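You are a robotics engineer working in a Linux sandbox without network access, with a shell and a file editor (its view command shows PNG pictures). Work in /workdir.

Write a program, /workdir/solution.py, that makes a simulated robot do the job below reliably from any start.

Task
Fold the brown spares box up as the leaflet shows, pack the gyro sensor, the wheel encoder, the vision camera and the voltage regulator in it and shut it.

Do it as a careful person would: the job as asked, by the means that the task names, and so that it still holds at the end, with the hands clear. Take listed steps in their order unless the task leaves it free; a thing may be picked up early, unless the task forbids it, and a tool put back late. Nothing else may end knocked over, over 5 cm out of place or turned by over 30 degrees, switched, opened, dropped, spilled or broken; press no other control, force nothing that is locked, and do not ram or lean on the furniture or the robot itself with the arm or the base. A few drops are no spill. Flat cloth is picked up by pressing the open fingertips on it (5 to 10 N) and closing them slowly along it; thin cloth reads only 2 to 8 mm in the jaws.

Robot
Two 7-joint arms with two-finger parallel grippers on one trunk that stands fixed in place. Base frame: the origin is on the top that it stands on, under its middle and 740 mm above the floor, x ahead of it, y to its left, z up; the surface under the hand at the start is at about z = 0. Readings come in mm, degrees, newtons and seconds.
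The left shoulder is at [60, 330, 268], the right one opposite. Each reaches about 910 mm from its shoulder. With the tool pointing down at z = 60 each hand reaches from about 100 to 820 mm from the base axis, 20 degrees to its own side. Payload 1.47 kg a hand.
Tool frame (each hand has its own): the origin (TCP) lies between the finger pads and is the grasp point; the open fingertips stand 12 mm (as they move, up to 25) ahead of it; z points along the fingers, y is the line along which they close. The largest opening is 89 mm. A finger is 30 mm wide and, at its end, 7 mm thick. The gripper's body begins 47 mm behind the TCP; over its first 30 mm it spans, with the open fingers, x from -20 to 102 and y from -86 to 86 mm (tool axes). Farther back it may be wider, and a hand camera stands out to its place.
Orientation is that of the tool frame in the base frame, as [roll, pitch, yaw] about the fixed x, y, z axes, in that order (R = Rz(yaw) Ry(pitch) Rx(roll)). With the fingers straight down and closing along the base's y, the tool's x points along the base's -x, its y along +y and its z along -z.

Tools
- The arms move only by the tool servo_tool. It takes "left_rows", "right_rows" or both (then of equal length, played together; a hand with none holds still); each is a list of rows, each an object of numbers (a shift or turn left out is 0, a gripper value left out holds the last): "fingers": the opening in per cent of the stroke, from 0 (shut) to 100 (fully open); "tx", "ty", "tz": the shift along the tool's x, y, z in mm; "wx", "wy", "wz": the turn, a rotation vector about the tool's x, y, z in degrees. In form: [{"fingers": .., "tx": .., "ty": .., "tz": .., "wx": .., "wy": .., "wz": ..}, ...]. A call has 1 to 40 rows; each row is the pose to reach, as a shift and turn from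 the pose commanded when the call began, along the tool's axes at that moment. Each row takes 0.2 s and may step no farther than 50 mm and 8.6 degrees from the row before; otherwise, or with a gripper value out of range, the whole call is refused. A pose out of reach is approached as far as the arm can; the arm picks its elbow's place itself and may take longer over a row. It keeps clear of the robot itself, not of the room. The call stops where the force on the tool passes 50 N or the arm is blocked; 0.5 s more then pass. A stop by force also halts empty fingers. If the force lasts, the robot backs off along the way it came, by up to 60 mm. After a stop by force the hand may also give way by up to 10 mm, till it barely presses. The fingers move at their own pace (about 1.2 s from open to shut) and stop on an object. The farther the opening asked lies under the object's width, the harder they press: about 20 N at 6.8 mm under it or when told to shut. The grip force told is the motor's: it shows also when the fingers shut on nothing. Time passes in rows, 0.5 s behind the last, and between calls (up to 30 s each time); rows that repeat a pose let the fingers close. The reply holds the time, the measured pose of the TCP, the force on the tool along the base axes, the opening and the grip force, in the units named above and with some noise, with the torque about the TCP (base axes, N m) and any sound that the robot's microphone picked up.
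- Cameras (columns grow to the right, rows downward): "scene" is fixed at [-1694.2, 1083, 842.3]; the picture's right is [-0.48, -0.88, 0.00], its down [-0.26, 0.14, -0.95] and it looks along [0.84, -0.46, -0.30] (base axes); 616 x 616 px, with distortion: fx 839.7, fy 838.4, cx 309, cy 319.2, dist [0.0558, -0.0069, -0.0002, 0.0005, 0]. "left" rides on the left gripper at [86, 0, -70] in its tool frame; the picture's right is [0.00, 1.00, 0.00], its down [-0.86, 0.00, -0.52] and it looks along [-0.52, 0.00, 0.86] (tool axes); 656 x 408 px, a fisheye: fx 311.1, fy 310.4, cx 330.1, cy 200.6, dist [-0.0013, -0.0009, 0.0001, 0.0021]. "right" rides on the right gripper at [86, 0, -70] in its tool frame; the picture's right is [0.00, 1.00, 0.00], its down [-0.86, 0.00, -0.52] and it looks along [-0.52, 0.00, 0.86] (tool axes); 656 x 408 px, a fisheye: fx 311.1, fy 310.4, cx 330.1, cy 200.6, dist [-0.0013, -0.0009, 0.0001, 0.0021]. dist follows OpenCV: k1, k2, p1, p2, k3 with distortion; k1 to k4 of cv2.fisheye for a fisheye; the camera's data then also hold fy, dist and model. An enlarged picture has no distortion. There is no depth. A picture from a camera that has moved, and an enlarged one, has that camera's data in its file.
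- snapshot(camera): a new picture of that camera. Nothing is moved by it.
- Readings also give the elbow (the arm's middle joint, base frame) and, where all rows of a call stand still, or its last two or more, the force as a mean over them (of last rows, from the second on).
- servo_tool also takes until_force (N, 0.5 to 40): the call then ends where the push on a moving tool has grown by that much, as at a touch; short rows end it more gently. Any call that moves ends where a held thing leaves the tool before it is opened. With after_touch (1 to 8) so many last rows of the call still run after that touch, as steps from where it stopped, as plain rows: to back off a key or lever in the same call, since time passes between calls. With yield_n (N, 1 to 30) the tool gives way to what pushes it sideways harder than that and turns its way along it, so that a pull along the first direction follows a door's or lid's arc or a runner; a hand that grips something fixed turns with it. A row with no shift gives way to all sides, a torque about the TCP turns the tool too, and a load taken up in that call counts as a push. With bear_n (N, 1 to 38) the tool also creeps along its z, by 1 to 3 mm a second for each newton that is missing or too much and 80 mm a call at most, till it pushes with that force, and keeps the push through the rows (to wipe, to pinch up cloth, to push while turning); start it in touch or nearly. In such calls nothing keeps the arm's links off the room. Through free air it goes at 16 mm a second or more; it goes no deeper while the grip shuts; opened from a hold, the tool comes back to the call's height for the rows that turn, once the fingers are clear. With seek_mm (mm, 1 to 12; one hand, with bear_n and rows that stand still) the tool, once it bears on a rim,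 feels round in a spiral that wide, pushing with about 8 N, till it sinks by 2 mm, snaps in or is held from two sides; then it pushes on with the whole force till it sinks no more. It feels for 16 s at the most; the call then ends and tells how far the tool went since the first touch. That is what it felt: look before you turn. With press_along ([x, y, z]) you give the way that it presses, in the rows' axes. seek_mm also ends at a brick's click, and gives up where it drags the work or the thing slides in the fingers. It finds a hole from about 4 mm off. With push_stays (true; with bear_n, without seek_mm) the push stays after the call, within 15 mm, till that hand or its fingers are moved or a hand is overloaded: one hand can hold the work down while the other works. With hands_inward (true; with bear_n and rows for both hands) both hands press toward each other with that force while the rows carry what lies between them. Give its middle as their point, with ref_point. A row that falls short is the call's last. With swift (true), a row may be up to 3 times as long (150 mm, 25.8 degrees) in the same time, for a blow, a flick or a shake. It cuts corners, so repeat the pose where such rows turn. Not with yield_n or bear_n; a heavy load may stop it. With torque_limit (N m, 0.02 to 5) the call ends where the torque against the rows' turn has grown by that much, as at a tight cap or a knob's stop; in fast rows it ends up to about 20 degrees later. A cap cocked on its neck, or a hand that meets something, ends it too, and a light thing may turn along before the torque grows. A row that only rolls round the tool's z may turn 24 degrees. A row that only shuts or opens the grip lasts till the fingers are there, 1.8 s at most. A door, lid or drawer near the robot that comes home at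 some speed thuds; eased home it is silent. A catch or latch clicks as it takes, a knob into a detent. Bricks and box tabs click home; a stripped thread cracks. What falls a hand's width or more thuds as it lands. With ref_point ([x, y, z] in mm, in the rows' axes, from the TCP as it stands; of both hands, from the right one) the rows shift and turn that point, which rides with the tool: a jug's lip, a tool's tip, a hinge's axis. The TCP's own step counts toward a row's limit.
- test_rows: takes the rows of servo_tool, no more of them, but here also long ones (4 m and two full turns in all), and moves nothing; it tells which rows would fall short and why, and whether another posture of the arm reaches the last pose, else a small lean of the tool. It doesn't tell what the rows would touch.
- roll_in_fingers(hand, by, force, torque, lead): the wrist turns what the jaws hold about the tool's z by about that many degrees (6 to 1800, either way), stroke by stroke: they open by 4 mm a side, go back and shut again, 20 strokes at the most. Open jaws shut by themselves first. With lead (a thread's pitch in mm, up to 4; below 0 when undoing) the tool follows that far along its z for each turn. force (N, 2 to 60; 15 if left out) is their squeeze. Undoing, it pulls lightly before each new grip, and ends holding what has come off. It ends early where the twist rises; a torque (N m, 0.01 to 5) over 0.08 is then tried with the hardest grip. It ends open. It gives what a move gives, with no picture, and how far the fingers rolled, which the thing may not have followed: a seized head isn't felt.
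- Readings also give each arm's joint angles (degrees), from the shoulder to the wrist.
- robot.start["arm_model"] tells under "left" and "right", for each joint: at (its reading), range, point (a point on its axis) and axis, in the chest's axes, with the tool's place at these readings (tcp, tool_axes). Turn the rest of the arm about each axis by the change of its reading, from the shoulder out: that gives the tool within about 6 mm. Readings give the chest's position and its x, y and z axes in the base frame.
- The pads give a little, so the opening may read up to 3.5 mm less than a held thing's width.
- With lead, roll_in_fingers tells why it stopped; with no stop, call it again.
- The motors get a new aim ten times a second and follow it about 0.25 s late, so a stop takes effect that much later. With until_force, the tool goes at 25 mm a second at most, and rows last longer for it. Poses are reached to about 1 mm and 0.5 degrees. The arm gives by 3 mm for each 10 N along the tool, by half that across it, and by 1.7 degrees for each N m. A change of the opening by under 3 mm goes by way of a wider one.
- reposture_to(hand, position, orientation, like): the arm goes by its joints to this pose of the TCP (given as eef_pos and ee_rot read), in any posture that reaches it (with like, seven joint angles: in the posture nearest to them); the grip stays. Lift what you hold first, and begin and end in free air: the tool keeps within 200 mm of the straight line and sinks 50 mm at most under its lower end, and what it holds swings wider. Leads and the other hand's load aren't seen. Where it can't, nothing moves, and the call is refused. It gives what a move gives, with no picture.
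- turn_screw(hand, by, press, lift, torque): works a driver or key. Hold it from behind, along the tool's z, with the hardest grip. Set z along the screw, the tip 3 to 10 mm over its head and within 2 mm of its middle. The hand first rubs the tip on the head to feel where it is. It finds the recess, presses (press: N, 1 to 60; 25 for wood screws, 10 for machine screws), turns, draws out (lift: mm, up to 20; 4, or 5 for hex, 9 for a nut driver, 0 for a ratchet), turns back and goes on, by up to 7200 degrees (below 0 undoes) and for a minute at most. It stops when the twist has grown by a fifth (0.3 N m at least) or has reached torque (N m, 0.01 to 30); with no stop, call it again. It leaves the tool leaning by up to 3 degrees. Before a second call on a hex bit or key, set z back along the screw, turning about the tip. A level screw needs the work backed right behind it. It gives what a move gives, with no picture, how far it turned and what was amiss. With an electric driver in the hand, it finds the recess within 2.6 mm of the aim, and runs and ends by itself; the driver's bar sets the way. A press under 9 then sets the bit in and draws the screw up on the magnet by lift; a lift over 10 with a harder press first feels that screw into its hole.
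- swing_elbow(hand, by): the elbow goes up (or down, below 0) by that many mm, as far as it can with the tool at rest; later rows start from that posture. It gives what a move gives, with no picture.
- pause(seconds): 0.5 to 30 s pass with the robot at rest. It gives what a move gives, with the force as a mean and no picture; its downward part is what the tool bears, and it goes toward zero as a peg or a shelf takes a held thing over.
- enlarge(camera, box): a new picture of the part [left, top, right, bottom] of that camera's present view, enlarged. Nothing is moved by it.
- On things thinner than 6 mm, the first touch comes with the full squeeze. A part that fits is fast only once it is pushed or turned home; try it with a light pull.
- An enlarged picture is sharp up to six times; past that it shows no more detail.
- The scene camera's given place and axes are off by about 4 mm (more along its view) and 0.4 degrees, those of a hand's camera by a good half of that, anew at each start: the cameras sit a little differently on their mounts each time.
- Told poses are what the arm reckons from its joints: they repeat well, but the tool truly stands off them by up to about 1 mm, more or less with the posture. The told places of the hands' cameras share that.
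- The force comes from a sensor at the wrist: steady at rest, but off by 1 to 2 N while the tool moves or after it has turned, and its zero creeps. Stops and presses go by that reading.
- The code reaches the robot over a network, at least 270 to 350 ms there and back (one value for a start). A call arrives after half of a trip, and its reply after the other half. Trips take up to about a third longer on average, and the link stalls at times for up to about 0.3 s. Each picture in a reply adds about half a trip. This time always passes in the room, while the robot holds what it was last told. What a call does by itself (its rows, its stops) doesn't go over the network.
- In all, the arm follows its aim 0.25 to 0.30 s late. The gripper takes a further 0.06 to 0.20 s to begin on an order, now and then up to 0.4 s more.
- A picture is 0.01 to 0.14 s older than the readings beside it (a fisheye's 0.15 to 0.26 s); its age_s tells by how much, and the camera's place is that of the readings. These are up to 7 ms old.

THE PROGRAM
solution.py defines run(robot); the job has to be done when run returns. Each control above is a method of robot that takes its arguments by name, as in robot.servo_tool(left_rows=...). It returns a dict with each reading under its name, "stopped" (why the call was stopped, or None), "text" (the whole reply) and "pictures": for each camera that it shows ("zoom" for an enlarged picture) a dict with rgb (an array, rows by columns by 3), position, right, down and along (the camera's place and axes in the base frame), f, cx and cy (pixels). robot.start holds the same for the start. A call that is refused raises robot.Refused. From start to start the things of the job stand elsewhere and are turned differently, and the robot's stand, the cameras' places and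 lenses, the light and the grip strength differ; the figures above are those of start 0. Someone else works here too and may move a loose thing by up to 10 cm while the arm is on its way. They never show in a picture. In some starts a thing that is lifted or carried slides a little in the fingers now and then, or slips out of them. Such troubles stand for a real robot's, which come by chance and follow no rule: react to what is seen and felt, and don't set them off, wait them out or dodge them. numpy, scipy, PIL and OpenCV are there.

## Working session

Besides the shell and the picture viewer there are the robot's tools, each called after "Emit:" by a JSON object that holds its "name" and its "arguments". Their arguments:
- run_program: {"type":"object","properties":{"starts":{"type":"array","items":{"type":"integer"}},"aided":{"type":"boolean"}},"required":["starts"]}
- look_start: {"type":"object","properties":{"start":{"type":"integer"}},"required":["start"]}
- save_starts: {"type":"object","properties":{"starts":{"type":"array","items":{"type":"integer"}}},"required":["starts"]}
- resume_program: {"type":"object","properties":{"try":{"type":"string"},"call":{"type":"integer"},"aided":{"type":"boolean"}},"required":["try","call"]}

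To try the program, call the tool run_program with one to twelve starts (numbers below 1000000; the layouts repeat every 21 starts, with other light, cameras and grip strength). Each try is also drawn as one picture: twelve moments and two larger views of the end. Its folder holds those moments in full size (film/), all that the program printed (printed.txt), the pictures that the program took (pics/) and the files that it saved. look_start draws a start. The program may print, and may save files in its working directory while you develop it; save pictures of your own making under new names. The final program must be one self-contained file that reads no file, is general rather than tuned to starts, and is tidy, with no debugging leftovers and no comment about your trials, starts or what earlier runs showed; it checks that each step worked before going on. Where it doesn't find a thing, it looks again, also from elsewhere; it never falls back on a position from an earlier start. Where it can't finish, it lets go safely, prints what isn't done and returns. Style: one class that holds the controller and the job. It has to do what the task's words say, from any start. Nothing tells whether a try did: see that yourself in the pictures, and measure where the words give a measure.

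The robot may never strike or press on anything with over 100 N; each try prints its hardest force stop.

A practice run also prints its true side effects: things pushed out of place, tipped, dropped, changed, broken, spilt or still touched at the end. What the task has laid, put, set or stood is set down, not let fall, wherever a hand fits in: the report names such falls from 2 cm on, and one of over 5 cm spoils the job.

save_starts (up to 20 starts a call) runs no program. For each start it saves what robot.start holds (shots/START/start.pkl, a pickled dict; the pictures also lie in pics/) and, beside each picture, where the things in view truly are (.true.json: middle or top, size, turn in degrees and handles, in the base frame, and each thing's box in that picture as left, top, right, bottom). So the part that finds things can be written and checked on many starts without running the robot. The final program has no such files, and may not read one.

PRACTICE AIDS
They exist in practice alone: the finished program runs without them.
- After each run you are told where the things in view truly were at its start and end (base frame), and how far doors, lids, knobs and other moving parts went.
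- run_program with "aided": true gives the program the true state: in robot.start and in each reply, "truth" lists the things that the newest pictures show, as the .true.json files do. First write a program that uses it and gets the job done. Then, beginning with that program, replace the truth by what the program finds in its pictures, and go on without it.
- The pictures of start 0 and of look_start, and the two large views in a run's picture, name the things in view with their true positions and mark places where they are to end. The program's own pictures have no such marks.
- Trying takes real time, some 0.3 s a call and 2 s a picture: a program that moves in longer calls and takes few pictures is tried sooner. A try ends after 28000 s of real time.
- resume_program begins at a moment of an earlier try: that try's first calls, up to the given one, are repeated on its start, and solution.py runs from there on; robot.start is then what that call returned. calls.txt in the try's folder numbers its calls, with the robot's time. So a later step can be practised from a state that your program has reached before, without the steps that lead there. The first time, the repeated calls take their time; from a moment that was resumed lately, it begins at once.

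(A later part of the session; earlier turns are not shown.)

Emit:
{"name": "run_program", "arguments": {"starts": [1,8,9,24], "aided": true}}

```text
start 1: the program ran to its end; ended at 38 s after 24 calls; force stops 0; side effects: spares box is still touched; picture: runs/063_start1/film.png
truly, at the start (base frame, mm): brown spares box middle [94.0, -148.0, 2.0], turned -176.0 degrees; gyro sensor middle [-3.0, 162.0, 17.0], turned -100.0 degrees; brown spares box inside top [94.0, -150.0, 3.0], turned -176.0 degrees; wheel encoder middle [69.0, 193.0, 17.0], turned -93.0 degrees; vision camera middle [141.0, 162.0, 18.0], turned -86.0 degrees; voltage regulator middle [213.0, 198.0, 17.0], turned -79.0 degrees; leaflet middle [426.0, -144.0, 133.0], turned -88.0 degrees; brown spares box left front ear middle [201.0, -33.0, 2.0], turned to -0.0 degrees (shut 90.0, open 0.0); brown spares box left side middle [209.0, -140.0, 2.0], turned to 0.0 degrees (shut 90.0, open 0.0)
truly, at the end (base frame, mm): brown spares box middle [136.0, -166.0, 2.0], turned 179.0 degrees; gyro sensor middle [-3.0, 162.0, 17.0], turned -100.0 degrees; brown spares box inside top [136.0, -167.0, 3.0], turned 179.0 degrees; wheel encoder middle [69.0, 193.0, 17.0], turned -93.0 degrees; vision camera middle [141.0, 162.0, 18.0], turned -86.0 degrees; voltage regulator middle [213.0, 198.0, 17.0], turned -79.0 degrees; brown spares box front wall middle [137.0, -60.0, 2.0], turned to 0.1 degrees (shut 90.0, open 0.0); brown spares box left side middle [251.0, -167.0, 2.0], turned to 0.4 degrees (shut 90.0, open 0.0); brown spares box wall top middle [137.0, -33.0, 2.0], turned to -0.0 degrees (shut 90.0, open 0.0); brown spares box left front ear middle [252.0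, -59.0, 2.0], turned to 0.0 degrees (shut 90.0, open 0.0); brown spares box inner wall middle [137.0, -7.0, 2.0], turned to -0.0 degrees (shut 90.0, open 0.0); brown spares box back wall middle [135.0, -271.0, 2.0], turned to 0.0 degrees (shut 90.0, open 0.0); brown spares box right side middle [21.0, -164.0, 2.0], turned to 0.4 degrees (shut 90.0, open 0.0); brown spares box right front ear middle [22.0, -57.0, 2.0], turned to 0.2 degrees (shut 90.0, open 0.0); brown spares box left back ear middle [250.0, -271.0, 2.0], turned to 0.4 degrees (shut 90.0, open 0.0); brown spares box right back ear middle [20.0, -269.0, 2.0], turned to 0.4 degrees (shut 90.0, open 0.0)
truly, parts that move: brown spares box left front ear turns from 90 (shut) to 0 (open) degrees: -0 at the start, -0 to -0 on the way, 0 at the end; brown spares box left side turns from 90 (shut) to 0 (open) degrees: 0 at the start, 0 to 0.4 on the way, 0.4 at the end; brown spares box left lid wing turns from 90 (shut) to 0 (open) degrees: 0 at the start, 0 to 0 on the way, 0 at the end; brown spares box left back ear turns from 90 (shut) to 0 (open) degrees: 0 at the start, 0 to 0.5 on the way, 0.4 at the end; brown spares box lid turns from 90 (shut) to 0 (open) degrees: 0 at the start, 0 to 0 on the way, -0 at the end; brown spares box back wall turns from 90 (shut) to 0 (open) degrees: -0 at the start, -0 to -0 on the way, 0 at the end; brown spares box lid flap turns from 90 (shut) to 0 (open) degrees: 0 at the start, 0 to 0 on the way, 0 at the end; brown spares box right lid wing turns from 90 (shut) to 0 (open) degrees: 0 at the start, 0 to 0 on the way, 0 at the end
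0 find the blank: call 5 t7 box [  94. -148.    2.] y-176 t0 
  !! draw the blank into reach: stopped in row 4 (left hand): the arm was blocked (hand on something outside); the commanded pose is now the measured one [799, 308, 187, 180, 132]
24  box [ 136. -166.    2.] y179 t0 {}

start 8: the program ran to its end; ended at 23 s after 14 calls; force stops 1, the hardest at 50 N; side effects: spares box back is still touched; picture: runs/063_start8/film.png
truly, at the start (base frame, mm): brown spares box middle [173.0, -165.0, 2.0], turned 2.0 degrees; gyro sensor middle [203.0, -462.0, 17.0], turned 80.0 degrees; brown spares box inside top [173.0, -163.0, 3.0], turned 2.0 degrees; wheel encoder middle [131.0, -492.0, 17.0], turned 87.0 degrees; vision camera middle [59.0, -462.0, 18.0], turned 94.0 degrees; voltage regulator middle [-13.0, -498.0, 17.0], turned 101.0 degrees; brown spares box right back ear middle [284.0, -56.0, 2.0], turned to 0.0 degrees (shut 90.0, open 0.0); brown spares box right side middle [288.0, -160.0, 2.0], turned to 0.0 degrees (shut 90.0, open 0.0); brown spares box right lid wing middle [270.0, 47.0, 2.0], turned to 0.0 degrees (shut 90.0, open 0.0); brown spares box right front ear middle [292.0, -268.0, 2.0], turned to -0.0 degrees (shut 90.0, open 0.0); spares board middle [95.0, -480.0, 5.0], turned 90.0 degrees; brown spares box back wall middle [169.0, -59.0, 2.0], turned to -0.0 degrees (shut 90.0, open 0.0); brown spares box lid middle [165.0, 40.0, 2.0], turned to 0.0 degrees (shut 90.0, open 0.0); brown spares box front wall middle [177.0, -270.0, 2.0], turned to -0.0 degrees (shut 90.0, open 0.0)
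truly, at the end (base frame, mm): brown spares box middle [167.0, -107.0, 2.0], turned 3.0 degrees; gyro sensor middle [203.0, -462.0, 17.0], turned 80.0 degrees; brown spares box inside top [167.0, -106.0, 3.0], turned 3.0 degrees; wheel encoder middle [131.0, -492.0, 17.0], turned 87.0 degrees; vision camera middle [59.0, -462.0, 18.0], turned 94.0 degrees; voltage regulator middle [-13.0, -498.0, 17.0], turned 101.0 degrees; brown spares box back wall middle [161.0, -2.0, 2.0], turned to 0.0 degrees (shut 90.0, open 0.0); brown spares box right back ear middle [276.0, 3.0, 2.0], turned to 0.4 degrees (shut 90.0, open 0.0); brown spares box right side middle [282.0, -101.0, 2.0], turned to 0.4 degrees (shut 90.0, open 0.0); brown spares box lid middle [156.0, 97.0, 2.0], turned to 0.0 degrees (shut 90.0, open 0.0); brown spares box right lid wing middle [260.0, 106.0, 2.0], turned to 0.2 degrees (shut 90.0, open 0.0); brown spares box left back ear middle [46.0, -9.0, 2.0], turned to 0.4 degrees (shut 90.0, open 0.0); brown spares box left side middle [52.0, -114.0, 2.0], turned to 0.5 degrees (shut 90.0, open 0.0); brown spares box front wall middle [173.0, -213.0, 2.0], turned to 0.2 degrees (shut 90.0, open 0.0); brown spares box right front ear middle [288.0, -208.0, 2.0], turned to 0.2 degrees (shut 90.0, open 0.0); brown spares box left lid wing middle [51.0, 95.0, 2.0], turned to 0.0 degrees (shut 90.0, open 0.0)
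truly, parts that move: brown spares box right back ear turns from 90 (shut) to 0 (open) degrees: 0 at the start, 0 to 0.5 on the way, 0.4 at the end; brown spares box right side turns from 90 (shut) to 0 (open) degrees: 0 at the start, 0 to 0.4 on the way, 0.4 at the end; brown spares box right lid wing turns from 90 (shut) to 0 (open) degrees: 0 at the start, 0 to 0.2 on the way, 0.2 at the end; brown spares box right front ear turns from 90 (shut) to 0 (open) degrees: -0 at the start, -0 to 0.2 on the way, 0.2 at the end; brown spares box back wall turns from 90 (shut) to 0 (open) degrees: -0 at the start, -0 to -0 on the way, 0 at the end; brown spares box lid turns from 90 (shut) to 0 (open) degrees: 0 at the start, 0 to 0 on the way, 0 at the end; brown spares box front wall turns from 90 (shut) to 0 (open) degrees: -0 at the start, -0 to 0.2 on the way, 0.2 at the end; brown spares box inner wall turns from 90 (shut) to 0 (open) degrees: 0 at the start, 0 to 0 on the way, -0 at the end
0 find the blank: call 5 t6 box [ 173. -165.    2.] y2 t0 
  !! draw the blank into reach: stopped in row 10 (left hand): the force on the tool passed its limit at 50 N (the readings are from after the stop); the commanded pose is now the measured one [799, 308, 187, 180, 132]
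14  box [ 167. -107.    2.] y3 t0 {}

start 9: the program ran to its end; ended at 919 s after 368 calls; force stops 0; side effects: none; picture: runs/063_start9/film.png
truly, at the start (base frame, mm): brown spares box middle [41.0, -158.0, 2.0], turned 177.0 degrees; gyro sensor middle [-3.0, 162.0, 17.0], turned -100.0 degrees; wheel encoder middle [69.0, 193.0, 17.0], turned -93.0 degrees; vision camera middle [141.0, 162.0, 18.0], turned -86.0 degrees; voltage regulator middle [213.0, 198.0, 17.0], turned -79.0 degrees; leaflet middle [438.0, -204.0, 133.0], turned -86.0 degrees
truly, at the end (base frame, mm): brown spares box middle [199.0, -5.0, 2.0], turned -179.0 degrees; gyro sensor middle [237.0, -39.0, 11.0], turned -90.0 degrees; brown spares box inside top [199.0, -7.0, 3.0], turned -179.0 degrees; wheel encoder middle [158.0, -40.0, 11.0], turned -90.0 degrees; vision camera middle [238.0, 23.0, 12.0], turned -89.0 degrees; voltage regulator middle [160.0, 22.0, 11.0], turned -90.0 degrees; brown spares box wall top middle [198.0, 73.0, 49.0], turned to 84.1 degrees (shut 90.0, open 0.0); brown spares box lid middle [199.0, -13.0, 49.0], turned to 92.5 degrees (shut 90.0, open 0.0); brown spares box lid flap middle [198.0, 65.0, 30.0], turned to 87.0 degrees (shut 90.0, open 0.0); brown spares box inner wall middle [198.0, 69.0, 26.0], turned to 95.0 degrees (shut 90.0, open 0.0); brown spares box front wall middle [198.0, 76.0, 25.0], turned to 89.4 degrees (shut 90.0, open 0.0); brown spares box left front ear middle [261.0, 74.0, 25.0], turned to 89.6 degrees (shut 90.0, open 0.0); brown spares box right lid wing middle [112.0, -11.0, 31.0], turned to 88.6 degrees (shut 90.0, open 0.0); brown spares box left lid wing middle [287.0, -8.0,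 31.0], turned to 88.4 degrees (shut 90.0, open 0.0); brown spares box right side middle [107.0, -7.0, 25.0], turned to 89.2 degrees (shut 90.0, open 0.0); brown spares box left side middle [291.0, -4.0, 25.0], turned to 89.2 degrees (shut 90.0, open 0.0)
truly, parts that move: brown spares box left back ear turns from 90 (shut) to 0 (open) degrees: 0 at the start, -28.7 to 168.8 on the way, 89.3 at the end; brown spares box left lid wing turns from 90 (shut) to 0 (open) degrees: 0 at the start, 0 to 94.7 on the way, 88.4 at the end; brown spares box left side turns from 90 (shut) to 0 (open) degrees: 0 at the start, 0 to 147.1 on the way, 89.2 at the end; brown spares box lid turns from 90 (shut) to 0 (open) degrees: 0 at the start, -2.1 to 92.5 on the way, 92.5 at the end; brown spares box back wall turns from 90 (shut) to 0 (open) degrees: -0 at the start, -0.3 to 89.2 on the way, 87 at the end; brown spares box lid flap turns from 90 (shut) to 0 (open) degrees: 0 at the start, -25.5 to 118.8 on the way, 87 at the end; brown spares box left front ear turns from 90 (shut) to 0 (open) degrees: -0 at the start, -28.8 to 163.5 on the way, 89.6 at the end; brown spares box front wall turns from 90 (shut) to 0 (open) degrees: -0 at the start, -0 to 90.6 on the way, 89.4 at the end
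0 find the blank: call 5 t8 box [  41. -158.    2.] y177 t0 
1 e blank into reach: call 36 t62 box [ 140. -162.    2.] y-179 t0 
2 ld the far side up: call 63 t132 box [ 141. -161.    2.] y-179 t0 LBE=-12 LS=86 LFE=-12
3 move the box: call 70 t148 box [ 200. -129.    2.] y180 t0 
4 d the near side up: call 97 t215 box [ 198. -130.    2.] y179 t0 RBE=-13 RS=86
5  near front ear in: call 113 t257 box [ 225. -171.    2.] y-180 t0 RBE=5 RFE=-13
6 e far front ear in: call 129 t298 box [ 215. -162.    2.] y-178 t0 LS=80 LFE=88 RBE=7 RFE=93
7 se the front strip: call 146 t340 box [ 214. -163.    2.] y-177 t0 
8 he far back ear in: call 164 t391 box [203. -11.   2.] y179 t0 LBE=91 FW=19 IW=6 WT=17
9 e near back ear in: call 182 t437 box [222.  -6.   2.] y180 t0 LS=87 RBE=5 RFE=86
10 ock the front wall: call 214 t521 box [ 201. -125.    2.] y-180 t0 LS=89 RBE=88
11 aise the back wall: call 227 t564 box [203.   4.   2.] y-180 t0 LFE=90 RS=89 RFE=90 FW=89 IW=96 WT=85
12 fold the far wing: call 237 t608 box [180.   4.   2.] y-180 t0 LF=-25 LLW=89
13 fold the near wing: call 247 t654 box [206.   3.   2.] y-180 t0 RLW=89
14 fold the flap: call 258 t687 box [206.   3.   2.] y-180 t0 BW=14
15 move the box: call 262 t694 box [215. -85.   2.] y-180 t0 LF=67
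16 ck the gyro sensor: call 279 t727 box [215. -85.   2.] y-180 t0 L=31
17  the wheel encoder: call 294 t757 box [215. -85.   2.] y-180 t0 
18  the vision camera: call 309 t786 box [215. -85.   2.] y-180 t0 
19  voltage regulator: call 341 t844 box [215. -85.   2.] y-180 t0 
20 shut the lid: call 368 t918 box [199.  -5.   2.] y-179 t0 LF=87 L=92

start 24: the program ran to its end; ended at 44 s after 24 calls; force stops 0; side effects: spares box is still touched; picture: runs/063_start24/film.png
truly, at the start (base frame, mm): brown spares box middle [96.0, -153.0, 2.0], turned -9.0 degrees; gyro sensor middle [203.0, -462.0, 17.0], turned 80.0 degrees; brown spares box inside top [96.0, -151.0, 3.0], turned -9.0 degrees; wheel encoder middle [131.0, -493.0, 17.0], turned 87.0 degrees; vision camera middle [59.0, -462.0, 18.0], turned 94.0 degrees; voltage regulator middle [-13.0, -498.0, 17.0], turned 101.0 degrees; brown spares box right lid wing middle [232.0, 37.0, 2.0], turned to 0.0 degrees (shut 90.0, open 0.0); brown spares box right back ear middle [226.0, -67.0, 2.0], turned to 0.0 degrees (shut 90.0, open 0.0); brown spares box right side middle [210.0, -171.0, 2.0], turned to 0.0 degrees (shut 90.0, open 0.0); spares board middle [95.0, -480.0, 5.0], turned 90.0 degrees
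truly, at the end (base frame, mm): brown spares box middle [144.0, 102.0, 2.0], turned 4.0 degrees; gyro sensor middle [203.0, -462.0, 17.0], turned 80.0 degrees; brown spares box inside top [144.0, 103.0, 3.0], turned 4.0 degrees; wheel encoder middle [131.0, -493.0, 17.0], turned 87.0 degrees; vision camera middle [59.0, -462.0, 18.0], turned 94.0 degrees; voltage regulator middle [-13.0, -498.0, 17.0], turned 101.0 degrees; brown spares box right side middle [259.0, 110.0, 2.0], turned to 0.4 degrees (shut 90.0, open 0.0); brown spares box right back ear middle [251.0, 215.0, 2.0], turned to 0.4 degrees (shut 90.0, open 0.0); brown spares box back wall middle [137.0, 207.0, 2.0], turned to 0.0 degrees (shut 90.0, open 0.0); brown spares box front wall middle [152.0, -3.0, 2.0], turned to 0.1 degrees (shut 90.0, open 0.0); brown spares box right front ear middle [267.0, 3.0, 2.0], turned to 0.4 degrees (shut 90.0, open 0.0); brown spares box wall top middle [154.0, -30.0, 2.0], turned to 0.6 degrees (shut 90.0, open 0.0); brown spares box left side middle [29.0, 93.0, 2.0], turned to 0.5 degrees (shut 90.0, open 0.0); brown spares box inner wall middle [156.0, -56.0, 2.0], turned to 0.0 degrees (shut 90.0, open 0.0); brown spares box left back ear middle [22.0, 198.0, 2.0], turned to 0.3 degrees (shut 90.0, open 0.0); brown spares box lid middle [129.0, 307.0, 2.0], turned to -0.0 degrees (shut 90.0, open 0.0)
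truly, parts that move: brown spares box right lid wing turns from 90 (shut) to 0 (open) degrees: 0 at the start, -0.1 to 0.1 on the way, -0.1 at the end; brown spares box right back ear turns from 90 (shut) to 0 (open) degrees: 0 at the start, 0 to 0.4 on the way, 0.4 at the end; brown spares box right side turns from 90 (shut) to 0 (open) degrees: 0 at the start, 0 to 0.4 on the way, 0.4 at the end; brown spares box right front ear turns from 90 (shut) to 0 (open) degrees: -0 at the start, -0 to 0.4 on the way, 0.4 at the end; brown spares box wall top turns from 90 (shut) to 0 (open) degrees: -0 at the start, -0 to 0.6 on the way, 0.6 at the end; brown spares box inner wall turns from 90 (shut) to 0 (open) degrees: 0 at the start, 0 to 0 on the way, 0 at the end; brown spares box front wall turns from 90 (shut) to 0 (open) degrees: -0 at the start, -0 to 0.1 on the way, 0.1 at the end; brown spares box lid flap turns from 90 (shut) to 0 (open) degrees: 0 at the start, 0 to 0.3 on the way, 0.3 at the end
0 find the blank: call 5 t6 box [  96. -153.    2.] y-9 t0 
  !! draw the blank into reach: left hand out of reach, approached as far as the arm can: row 18 (row 18: the arm would meet the robot's body; short by 3.0 mm and 0.0 degrees) [799, 308, 187, 175, 132]
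24  box [144. 102.   2.] y4 t0 {}
```

```bash
cd /workdir; ls; ls dev; wc -l dev/prog.py
```

```text
dev
pics
runs
shots
solution.py
start0
aid.py
base.py
base_v3.py
build.sh
cam.py
ed.py
exp.sh
fitc.py
guard.py
guardE.pkl
kin.py
lg.sh
mk.sh
mock.py
mont.py
prog.py
srch.py
736 dev/prog.py
```

```bash
cd /workdir; sed -n 1,380p dev/prog.py
```

```text
"""Fold the brown spares box, pack the four parts in it and shut it."""
import re

import cv2
import numpy as np
from scipy.ndimage import map_coordinates
from scipy.optimize import least_squares
from scipy.spatial.transform import Rotation
from scipy.special import cosdg as cos, sindg as sin


class BoxPacker:
    """The controller and the job.

    Lengths are in mm and angles in degrees. The box frame has its origin on the table under the middle of the
    base, u across the box away from the robot, v toward the lid and z up. A waypoint is (position of the TCP,
    rotation of the tool, opening); None keeps what was.
    """

    SHOULDERS = {'left': np.array([60., 330.]), 'right': np.array([60., -330.])}
    WAIT = [(None, None, None)] * 3

    # Creases of the blank and sizes of its panels.
    SIDE_U, WALL_V, EAR_V, WING_U = 91.5, 81.5, 78.4, 86.5
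    SIDE, WALL, STRIP, LID, HALF_CARD = 46.5, 47.0, 99.2, 153.0, 1.5

    # Length, width and height of the parts, and where each goes in the box (u, v).
    PARTS = {'gyro sensor': (44, 36, 16), 'wheel encoder': (51, 40, 16),
             'vision camera': (46, 34, 17), 'voltage regulator': (50, 32, 16)}
    SLOTS = [(39, 33), (-39, 33), (39, -29), (-39, -29)]

    # Where the box is worked on, so that the hands clear the mast and the arms' columns:
    # (x, y) with the lid toward -y. With the lid toward +y they are mirrored.
    FAR_SIDE_PLACE = (143, -160)
    NEAR_SIDE_PLACE = (200, -128)
    EAR_PLACES = {(-1, -1): (212, -178), (1, -1): (205, -168), (1, 1): (206, -10), (-1, 1): (220, -5)}
    FRONT_PLACE = (205, -125)
    LID_PLACE = (203, 4)
    PACK_PLACE = (215, -85)
    SHUT_PLACE = (198, -5)

    def __init__(self, robot):
        self.robot = robot
        self.reply = robot.start
        self.aim = {hand: self.pose(hand) for hand in self.SHOULDERS}
        self.box = np.zeros(3)
        self.parts = {}
        self.lid_side = -1
        self.front, self.back = 'left', 'right'

    # ------------------------------------------------------------------ geometry

    @staticmethod
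    def unit(vector):
        return np.asarray(vector, float) / np.linalg.norm(vector)

    @staticmethod
    def heading(vector):
        return np.degrees(np.arctan2(vector[1], vector[0]))

    @staticmethod
    def wrap(angle):
        return (angle + 180) % 360 - 180

    def tool_axes(self, along, camera):
        """The rotation of a tool that points `along` with its camera toward `camera`."""
        z = self.unit(along)
        x = self.unit(camera - z * np.dot(camera, z))
        return np.column_stack([x, np.cross(z, x), z])

    def box_axes(self, box=None):
        yaw = (self.box if box is None else box)[2]
        return np.array([[cos(yaw), -sin(yaw), 0], [sin(yaw), cos(yaw), 0], [0, 0, 1]]) * [1, self.lid_side, 1]

    def to_base(self, points, box=None):
        x, y, _ = self.box if box is None else box
        return np.asarray(points, float) @ self.box_axes(box).T + [x, y, 0]

    def to_box(self, points):
        return (np.asarray(points, float) - [*self.box[:2], 0]) @ self.box_axes()

    @staticmethod
    def reach(opening):
        """How far the fingertips stand ahead of the TCP."""
        return np.sqrt(55 ** 2 - (opening / 2 - 9) ** 2) - 29.26

    def pad_offset(self, rotation, opening, side):
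        """From the TCP to the end of the pad of the finger on that side (u, v)."""
        across = rotation[:, 1] * np.sign(rotation[:, 1] @ self.box_axes() @ [*side, 0])
        return rotation[:, 2] * self.reach(opening) + across * opening / 2

    def at(self, point, camera, opening=0, lean=(0, 0), pad=None):
        """The waypoint that puts the fingertips, or the pad on the side `pad`, at a point of the box frame.

        `camera` is the heading of the hand's camera; the hand's body leans toward +u and +v by `lean`.
        """
        axes = self.box_axes()
        rotation = self.tool_axes(-axes @ [*np.tan(np.radians(lean)), 1], axes @ [cos(camera), sin(camera), 0])
        offset = 25 * rotation[:, 2] if pad is None else self.pad_offset(rotation, opening, pad)
        return self.to_base(point) - offset, rotation, opening

    def on_lid(self, wall, crease, along, outside=0):
        """(v, z) of a point of the lid, with the back wall and the lid's crease at these angles."""
        slope = wall + crease
        return (self.WALL_V + self.WALL * cos(wall) + along * cos(slope) + outside * sin(slope),
                self.HALF_CARD + self.WALL * sin(wall) + along * sin(slope) - outside * cos(slope))

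    def away(self, hand):
        """The heading along the box that turns a hand's camera away from its own shoulder."""
        return 90 if hand == self.front else -90

    # ------------------------------------------------------------------ readings and moves

    def pose(self, hand):
        turn = Rotation.from_euler('xyz', self.reply[hand + '_ee_rot'], degrees=True)
        return np.array(self.reply[hand + '_eef_pos'], float), turn.as_matrix()

    def width(self, hand):
        return self.reply[hand + '_gripper_width']

    def force(self, hand):
        """The force on a tool, in the box's axes."""
        return np.array(self.reply[hand + '_wrist_force']) @ self.box_axes()

    def pad_place(self, hand, side):
        position, rotation = self.pose(hand)
        return self.to_box(position + self.pad_offset(rotation, self.width(hand), side))

    @staticmethod
    def require(fact, complaint):
        if not fact:
            raise RuntimeError(complaint)

    def split(self, paths, mm, deg):
        """Cut the hands' paths into equally many steps of at most `mm` and `deg`."""
        steps = {hand: [] for hand in paths}
        now = {hand: self.aim[hand] for hand in paths}
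        for index in range(max(map(len, paths.values()))):
            legs, count = {}, 1
            for hand, path in paths.items():
                position, rotation, opening = (path[index:] + self.WAIT)[0]
                start, turned = now[hand]
                now[hand] = (start if position is None else position, turned if rotation is None else rotation)
                shift, turn = now[hand][0] - start, Rotation.from_matrix(turned.T @ now[hand][1]).as_rotvec()
                legs[hand] = start, turned, shift, turn, opening
                count = max(count, np.linalg.norm(shift) / mm, np.degrees(np.linalg.norm(turn)) / deg)
            for share in np.linspace(0, 1, int(np.ceil(count)) + 1)[1:]:
                for hand, (start, turned, shift, turn, opening) in legs.items():
                    rotation = turned @ Rotation.from_rotvec(turn * share).as_matrix()
                    steps[hand].append((start + shift * share, rotation, opening))
        return steps

    def rows(self, hand, waypoints):
        """Waypoints as rows of servo_tool, from the pose last commanded."""
        start, turned = self.aim[hand]
        rows = []
        for position, rotation, opening in waypoints:
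            turn = Rotation.from_matrix(turned.T @ rotation).as_rotvec(degrees=True)
            row = dict(zip(('tx', 'ty', 'tz', 'wx', 'wy', 'wz'), map(float, [*(position - start) @ turned, *turn])))
            if opening is not None:
                row['fingers'] = float(np.clip(opening / 0.89, 0, 100))
            rows.append(row)
        return rows

    def move_both(self, paths, mm=30, deg=8, **options):
        """Play the hands' paths together. Returns whether the touch asked for by until_force came."""
        steps = self.split(paths, mm, deg)
        while any(steps.values()):
            rows = {hand + '_rows': self.rows(hand, path[:40]) for hand, path in steps.items()}
            self.reply = self.robot.servo_tool(**rows, **options)
            stop = self.reply['stopped'] or ''
            short = re.search(r'.*out of reach.*', self.reply['text'])
            for hand, path in steps.items():
                self.aim[hand] = self.pose(hand) if stop or short else path[:40][-1][:2]
            self.require(not short, short and short[0])
            if 'held thing' in stop:
                done = int(re.search(r'row (\d+)', stop)[1]) - 1
                steps = self.split({hand: path[done:] for hand, path in steps.items()}, max(mm, 20), 8)
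            elif stop:
                self.require('as was asked' in stop, stop)
                return True
            else:
                steps = {hand: path[40:] for hand, path in steps.items()}
        return False

    def move(self, hand, path, mm=30, deg=8, **options):
        return self.move_both({hand: path}, mm, deg, **options)

    def shifted(self, hand, shift, opening=None):
        """The waypoint that lies `shift` (box axes) from the pose last commanded."""
        position, rotation = self.aim[hand]
        return position + self.box_axes() @ shift, rotation, opening

    def rise(self, hand, height, opening=None):
        """Straight up till the fingertips are at that height."""
        position, rotation = self.aim[hand]
        self.move(hand, [self.shifted(hand, [0, 0, max(0, height - position[2] - 25 * rotation[2, 2])], opening)]
                  + self.WAIT[:1])
        self.aim[hand] = self.pose(hand)

    def wrist_angles(self, hand, waypoint):
        """The heading of the wrist from the shoulder, and of the camera from that heading."""
        position, rotation = waypoint[:2]
        outward = self.heading((position - 247 * rotation[:, 2])[:2] - self.SHOULDERS[hand])
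        return outward, self.wrap(self.heading(rotation[:, 0]) - outward)

    def route(self, hand, waypoints):
        """Fill in a path so that the wrist never rolls through its stop, where the camera faces the shoulder."""
        path, last = [], self.aim[hand]
        for waypoint in waypoints:
            (outward0, roll0), (outward1, roll1) = self.wrist_angles(hand, last), self.wrist_angles(hand, waypoint)
            swing = self.wrap(outward1 - outward0) + roll1 - roll0
            swung = Rotation.from_euler('z', swing, degrees=True).as_matrix() @ last[1]
            rest = Rotation.from_matrix(swung.T @ waypoint[1]).as_rotvec()
            for share in np.linspace(0, 1, 2 + int(abs(swing) / 60))[1:]:
                rotation = (Rotation.from_euler('z', swing * share, degrees=True).as_matrix() @ last[1]
                            @ Rotation.from_rotvec(rest * share).as_matrix())
                path.append((last[0] + (waypoint[0] - last[0]) * share, rotation, waypoint[2]))
            last = waypoint
        return path

    def travel(self, hand, *waypoints):
        """Go through free air."""
        self.move(hand, self.route(hand, waypoints) + self.WAIT[:2], mm=40)
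        self.aim[hand] = self.pose(hand)

    def reposture(self, hand, waypoint):
        """Go through free air by the joints, into the plain posture with the elbow up."""
        outward, roll = self.wrist_angles(hand, waypoint)
        sense = -1 if hand == 'left' else 1
        self.reply = self.robot.reposture_to(
            hand=hand, position=waypoint[0].tolist(),
            orientation=Rotation.from_matrix(waypoint[1]).as_euler('xyz', degrees=True).tolist(),
            like=[float(sense * outward), -20, 0, 140, 0, 60, float(-sense * roll)])
        self.aim[hand] = self.pose(hand)

    def parking(self, hand):
        """A waypoint high up on the hand's own side, out of the other arm's way."""
        return np.array([305, self.SHOULDERS[hand][1], 300]), self.tool_axes([0, 0, -1], [1, 0, 0]), None

    def park(self, *hands):
        for hand in hands:
            self.rise(hand, 110)
            if abs(self.reply[hand + '_joint angles'][2]) > 90:
                self.rise(hand, 280)
                self.reposture(hand, self.parking(hand))
            else:
                self.travel(hand, self.parking(hand))

    # ------------------------------------------------------------------ holding and moving the box

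    def press(self, hand, spot, camera, push, lean=(0, 0), opening=0, brace=(0, 0)):
        """Hold the card down with the fingertips at `spot` (u, v), braced sideways against the other hand's push."""
        self.move(hand, [self.at((*spot, z), camera, opening, lean) for z in (60, 6)])
        inward = self.unit([*(self.SHOULDERS[hand] - self.aim[hand][0][:2]), 0]) @ self.box_axes()
        self.move(hand, self.WAIT, bear_n=8, push_stays=True)
        self.move(hand, [self.shifted(hand, inward * push / 4)] + self.WAIT, mm=2, bear_n=push, push_stays=True)
        if any(brace):
            missing = (self.force(hand)[:2] + brace) / 2.2
            self.move(hand, [self.shifted(hand, [*missing, 0])] + self.WAIT, mm=2, bear_n=push, push_stays=True)
        self.require(self.force(hand)[2] > push / 2, 'the holding hand does not bear on the card')

    def pinch(self, hand, spot, camera, thickness, height, lean=(0, 0)):
        """Grip an upright wall from above at `spot` (u, v)."""
        self.travel(hand, self.at((*spot, 85), camera, 32, lean))
        self.locate(hand)
        over = [self.at((*spot, z), camera, opening, lean) for z, opening in ((62, 32), (height, 32), (height, 0))]
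        self.move(hand, over[:1] * 2 + over[1:] + self.WAIT, mm=15)
        self.require(abs(self.width(hand) - thickness) < 2.2, 'the wall is not between the fingers')

    def pinch_side(self, hand, side, v):
        self.pinch(hand, (side * (self.SIDE_U - 2), v), self.away(hand), 3, 27, (-side * 5, 0))

    def let_go(self, hand, height=75):
        self.move(hand, [(None, None, 26)] + self.WAIT[:2])
        self.rise(hand, height)

    def slide_box(self, hand, place):
        """Slide the box, by the wall that the hand grips, to a working place."""
        position, rotation = self.aim[hand]
        grip, turned = self.to_box(position), self.box_axes().T @ rotation
        self.box = np.array([place[0], -self.lid_side * place[1], 0.0])
        self.move(hand, [(self.to_base(grip), self.box_axes() @ turned, 0)] + self.WAIT[:1], mm=12, deg=2)

    def carry_by_far_side(self, place):
        self.pinch_side(self.back, 1, -10)
        self.slide_box(self.back, place)
        self.let_go(self.back, 85)

    def drag_blank(self):
        """Draw the flat blank to the first working place; it follows the fingertips about half of their way."""
        hand = 'left'
        goal = np.array(self.FAR_SIDE_PLACE) * [1, -self.lid_side]
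        for _ in range(12):
            way = goal - self.box[:2]
            if (np.abs(way) < [7, 14]).all():
                return self.park(hand)
            way /= max(1, *np.abs(way) / [55, 125])
            first = np.clip(self.box[1] - 0.6 * way[1], -135, 135)
            end = [170 + min(abs(way[1]), 40) + 1.1 * way[0], np.clip(first + 2.2 * way[1], -150, 135)]
            spot = np.clip(self.to_box([*(end - 2.2 * way), 0])[:2], [-60, -130], [110, 200])
            self.travel(hand, self.at((*spot, 110), 0, 50))
            if self.locate(hand) > 15:
                continue
            self.press(hand, spot, 0, 12, opening=50)
            position, rotation = self.aim[hand]
            twist = Rotation.from_euler('z', np.clip(-4 * self.box[2], -30, 30), degrees=True).as_matrix()
            self.move(hand, [(position + [*2.2 * way, 0], twist @ rotation, None)] + self.WAIT, mm=15, bear_n=12)
            self.rise(hand, 140)
            self.locate(hand)
        raise RuntimeError('the blank does not follow the fingers')

    # ------------------------------------------------------------------ the tray

    def lift_edge(self, hand, hinge, out, length, camera, angle, radius):
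        """Catch the edge of a flat panel on a pad and bend it up, so that it stays off the table.

        Returns by how much the edge lay farther out than reckoned.
        """
        out = np.array(out)

        def pad(r, z):
            return self.at((*(hinge + out * r), z), camera, 40, out * 6, out)

        for _ in range(3):
            self.move(hand, [pad(length + 6, 40)] + [pad(length + r, z) for r, z in (
                (6, 8), (6, 2), (6, -5), (6, -5), (1, -5), (-3, -5), (-8, -6), (-8, -6), (-8, -6))])
            edge = (self.pad_place(hand, out)[:2] - hinge) @ out
            pushed = edge - 11
            arc = [pad(pushed, -7)] * 2 + [pad(pushed + radius * (cos(a) - 1), radius * sin(a)) for a in range(0, angle + 1, 6)]
            self.move(hand, arc + self.WAIT[:2])
            if self.force(hand)[:2] @ out > 3:
                return edge + 0.5 - length
        raise RuntimeError('the edge slips off the finger')

    def fold_side(self, side):
        """Fold the far (+1) or near (-1) side up; card springs back, so it is bent nearly flat inward."""
        hand, holder = (self.back, self.front) if side > 0 else (self.front, self.back)
        out, camera, length = np.array([side, 0]), self.away(hand), self.SIDE
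        hinge = np.array([side * self.SIDE_U, -20 if side > 0 else -3])
        spot = (-side * 52, self.to_box([self.box[0] - side * 52, self.lid_side * (130 - 4 * side), 0])[1])

        def pad(r, z, opening, lean=9):
            return self.at((*(hinge + out * r), z), camera, opening, out * lean, out)

        def bent(angle, r=length - 8):
            return pad(r * cos(angle) + 1.5 * sin(angle), 1.5 + r * sin(angle) - 1.5 * cos(angle), 16,
                       np.interp(angle, [80, 140], [9, 15]))

        hovers = {hand: pad(length + 6, 70, 40, 6), holder: self.at((*spot, 70), self.away(holder), 0, -out * 11)}
        self.travel(self.back, hovers[self.back])
        self.travel(self.front, self.at((-70, -50, 120), 90), hovers[self.front])
        self.locate(holder)
        self.press(holder, spot, self.away(holder), 26, -out * 11, brace=out * 5)
        self.locate(hand)
        hinge = hinge + out * self.lift_edge(hand, hinge, out, length, camera, 24, length)
        under = [pad(length + r, z, 30) for r, z in ((5, 22), (5, 2), (5, 2), (-3, 2), (-8, 2), (-8, 2))]
        arc = [pad(length * cos(a) - 8 + a / 20, length * sin(a) - 4 - a / 16, 30 if a < 60 else 16)
               for a in range(14, 81, 6)]
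        self.move(hand, under + arc, mm=8)
        top = 160
        for _ in range(5):
            self.move(hand, [bent(a) for a in np.linspace(95, top, 6)] + self.WAIT * 2, mm=14)
            self.require(3 < np.linalg.norm(self.force(hand)) < 25, 'the side does not bend under the finger')
            place = self.pad_place(hand, out)
            top = min(175, top + 147 - self.heading([(place[:2] - hinge) @ out, place[2] - self.HALF_CARD]))
            self.move(hand, [bent(a) for a in (140, 125, 110, 90, 70)], mm=14)
        self.rise(hand, 75)
        self.park(self.front, self.back)

    def fold_ear(self, side, end):
        """Swing the front (-1) or back (+1) ear of a side inward, pushing low down with the outer pad."""
        hand, holder = (self.back, self.front) if end > 0 else (self.front, self.back)
        spot, aside, lean = ((-side * 42, -52), 90 + side * 25, (0, -5)) if end > 0 else ((75, 165), 70, (5, 0))
        camera, out, radius = self.away(hand), np.array([side, 0]), 39 if end > 0 else 45
        hinge = np.array([side * self.SIDE_U, end * self.EAR_V])
        finger = np.array([(side * thick, half * wide) for wide, thick in ((15, 0), (15, 6), (8, 11))
                           for half in (1, -1)])

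        def astride(v, z, opening=30):
```

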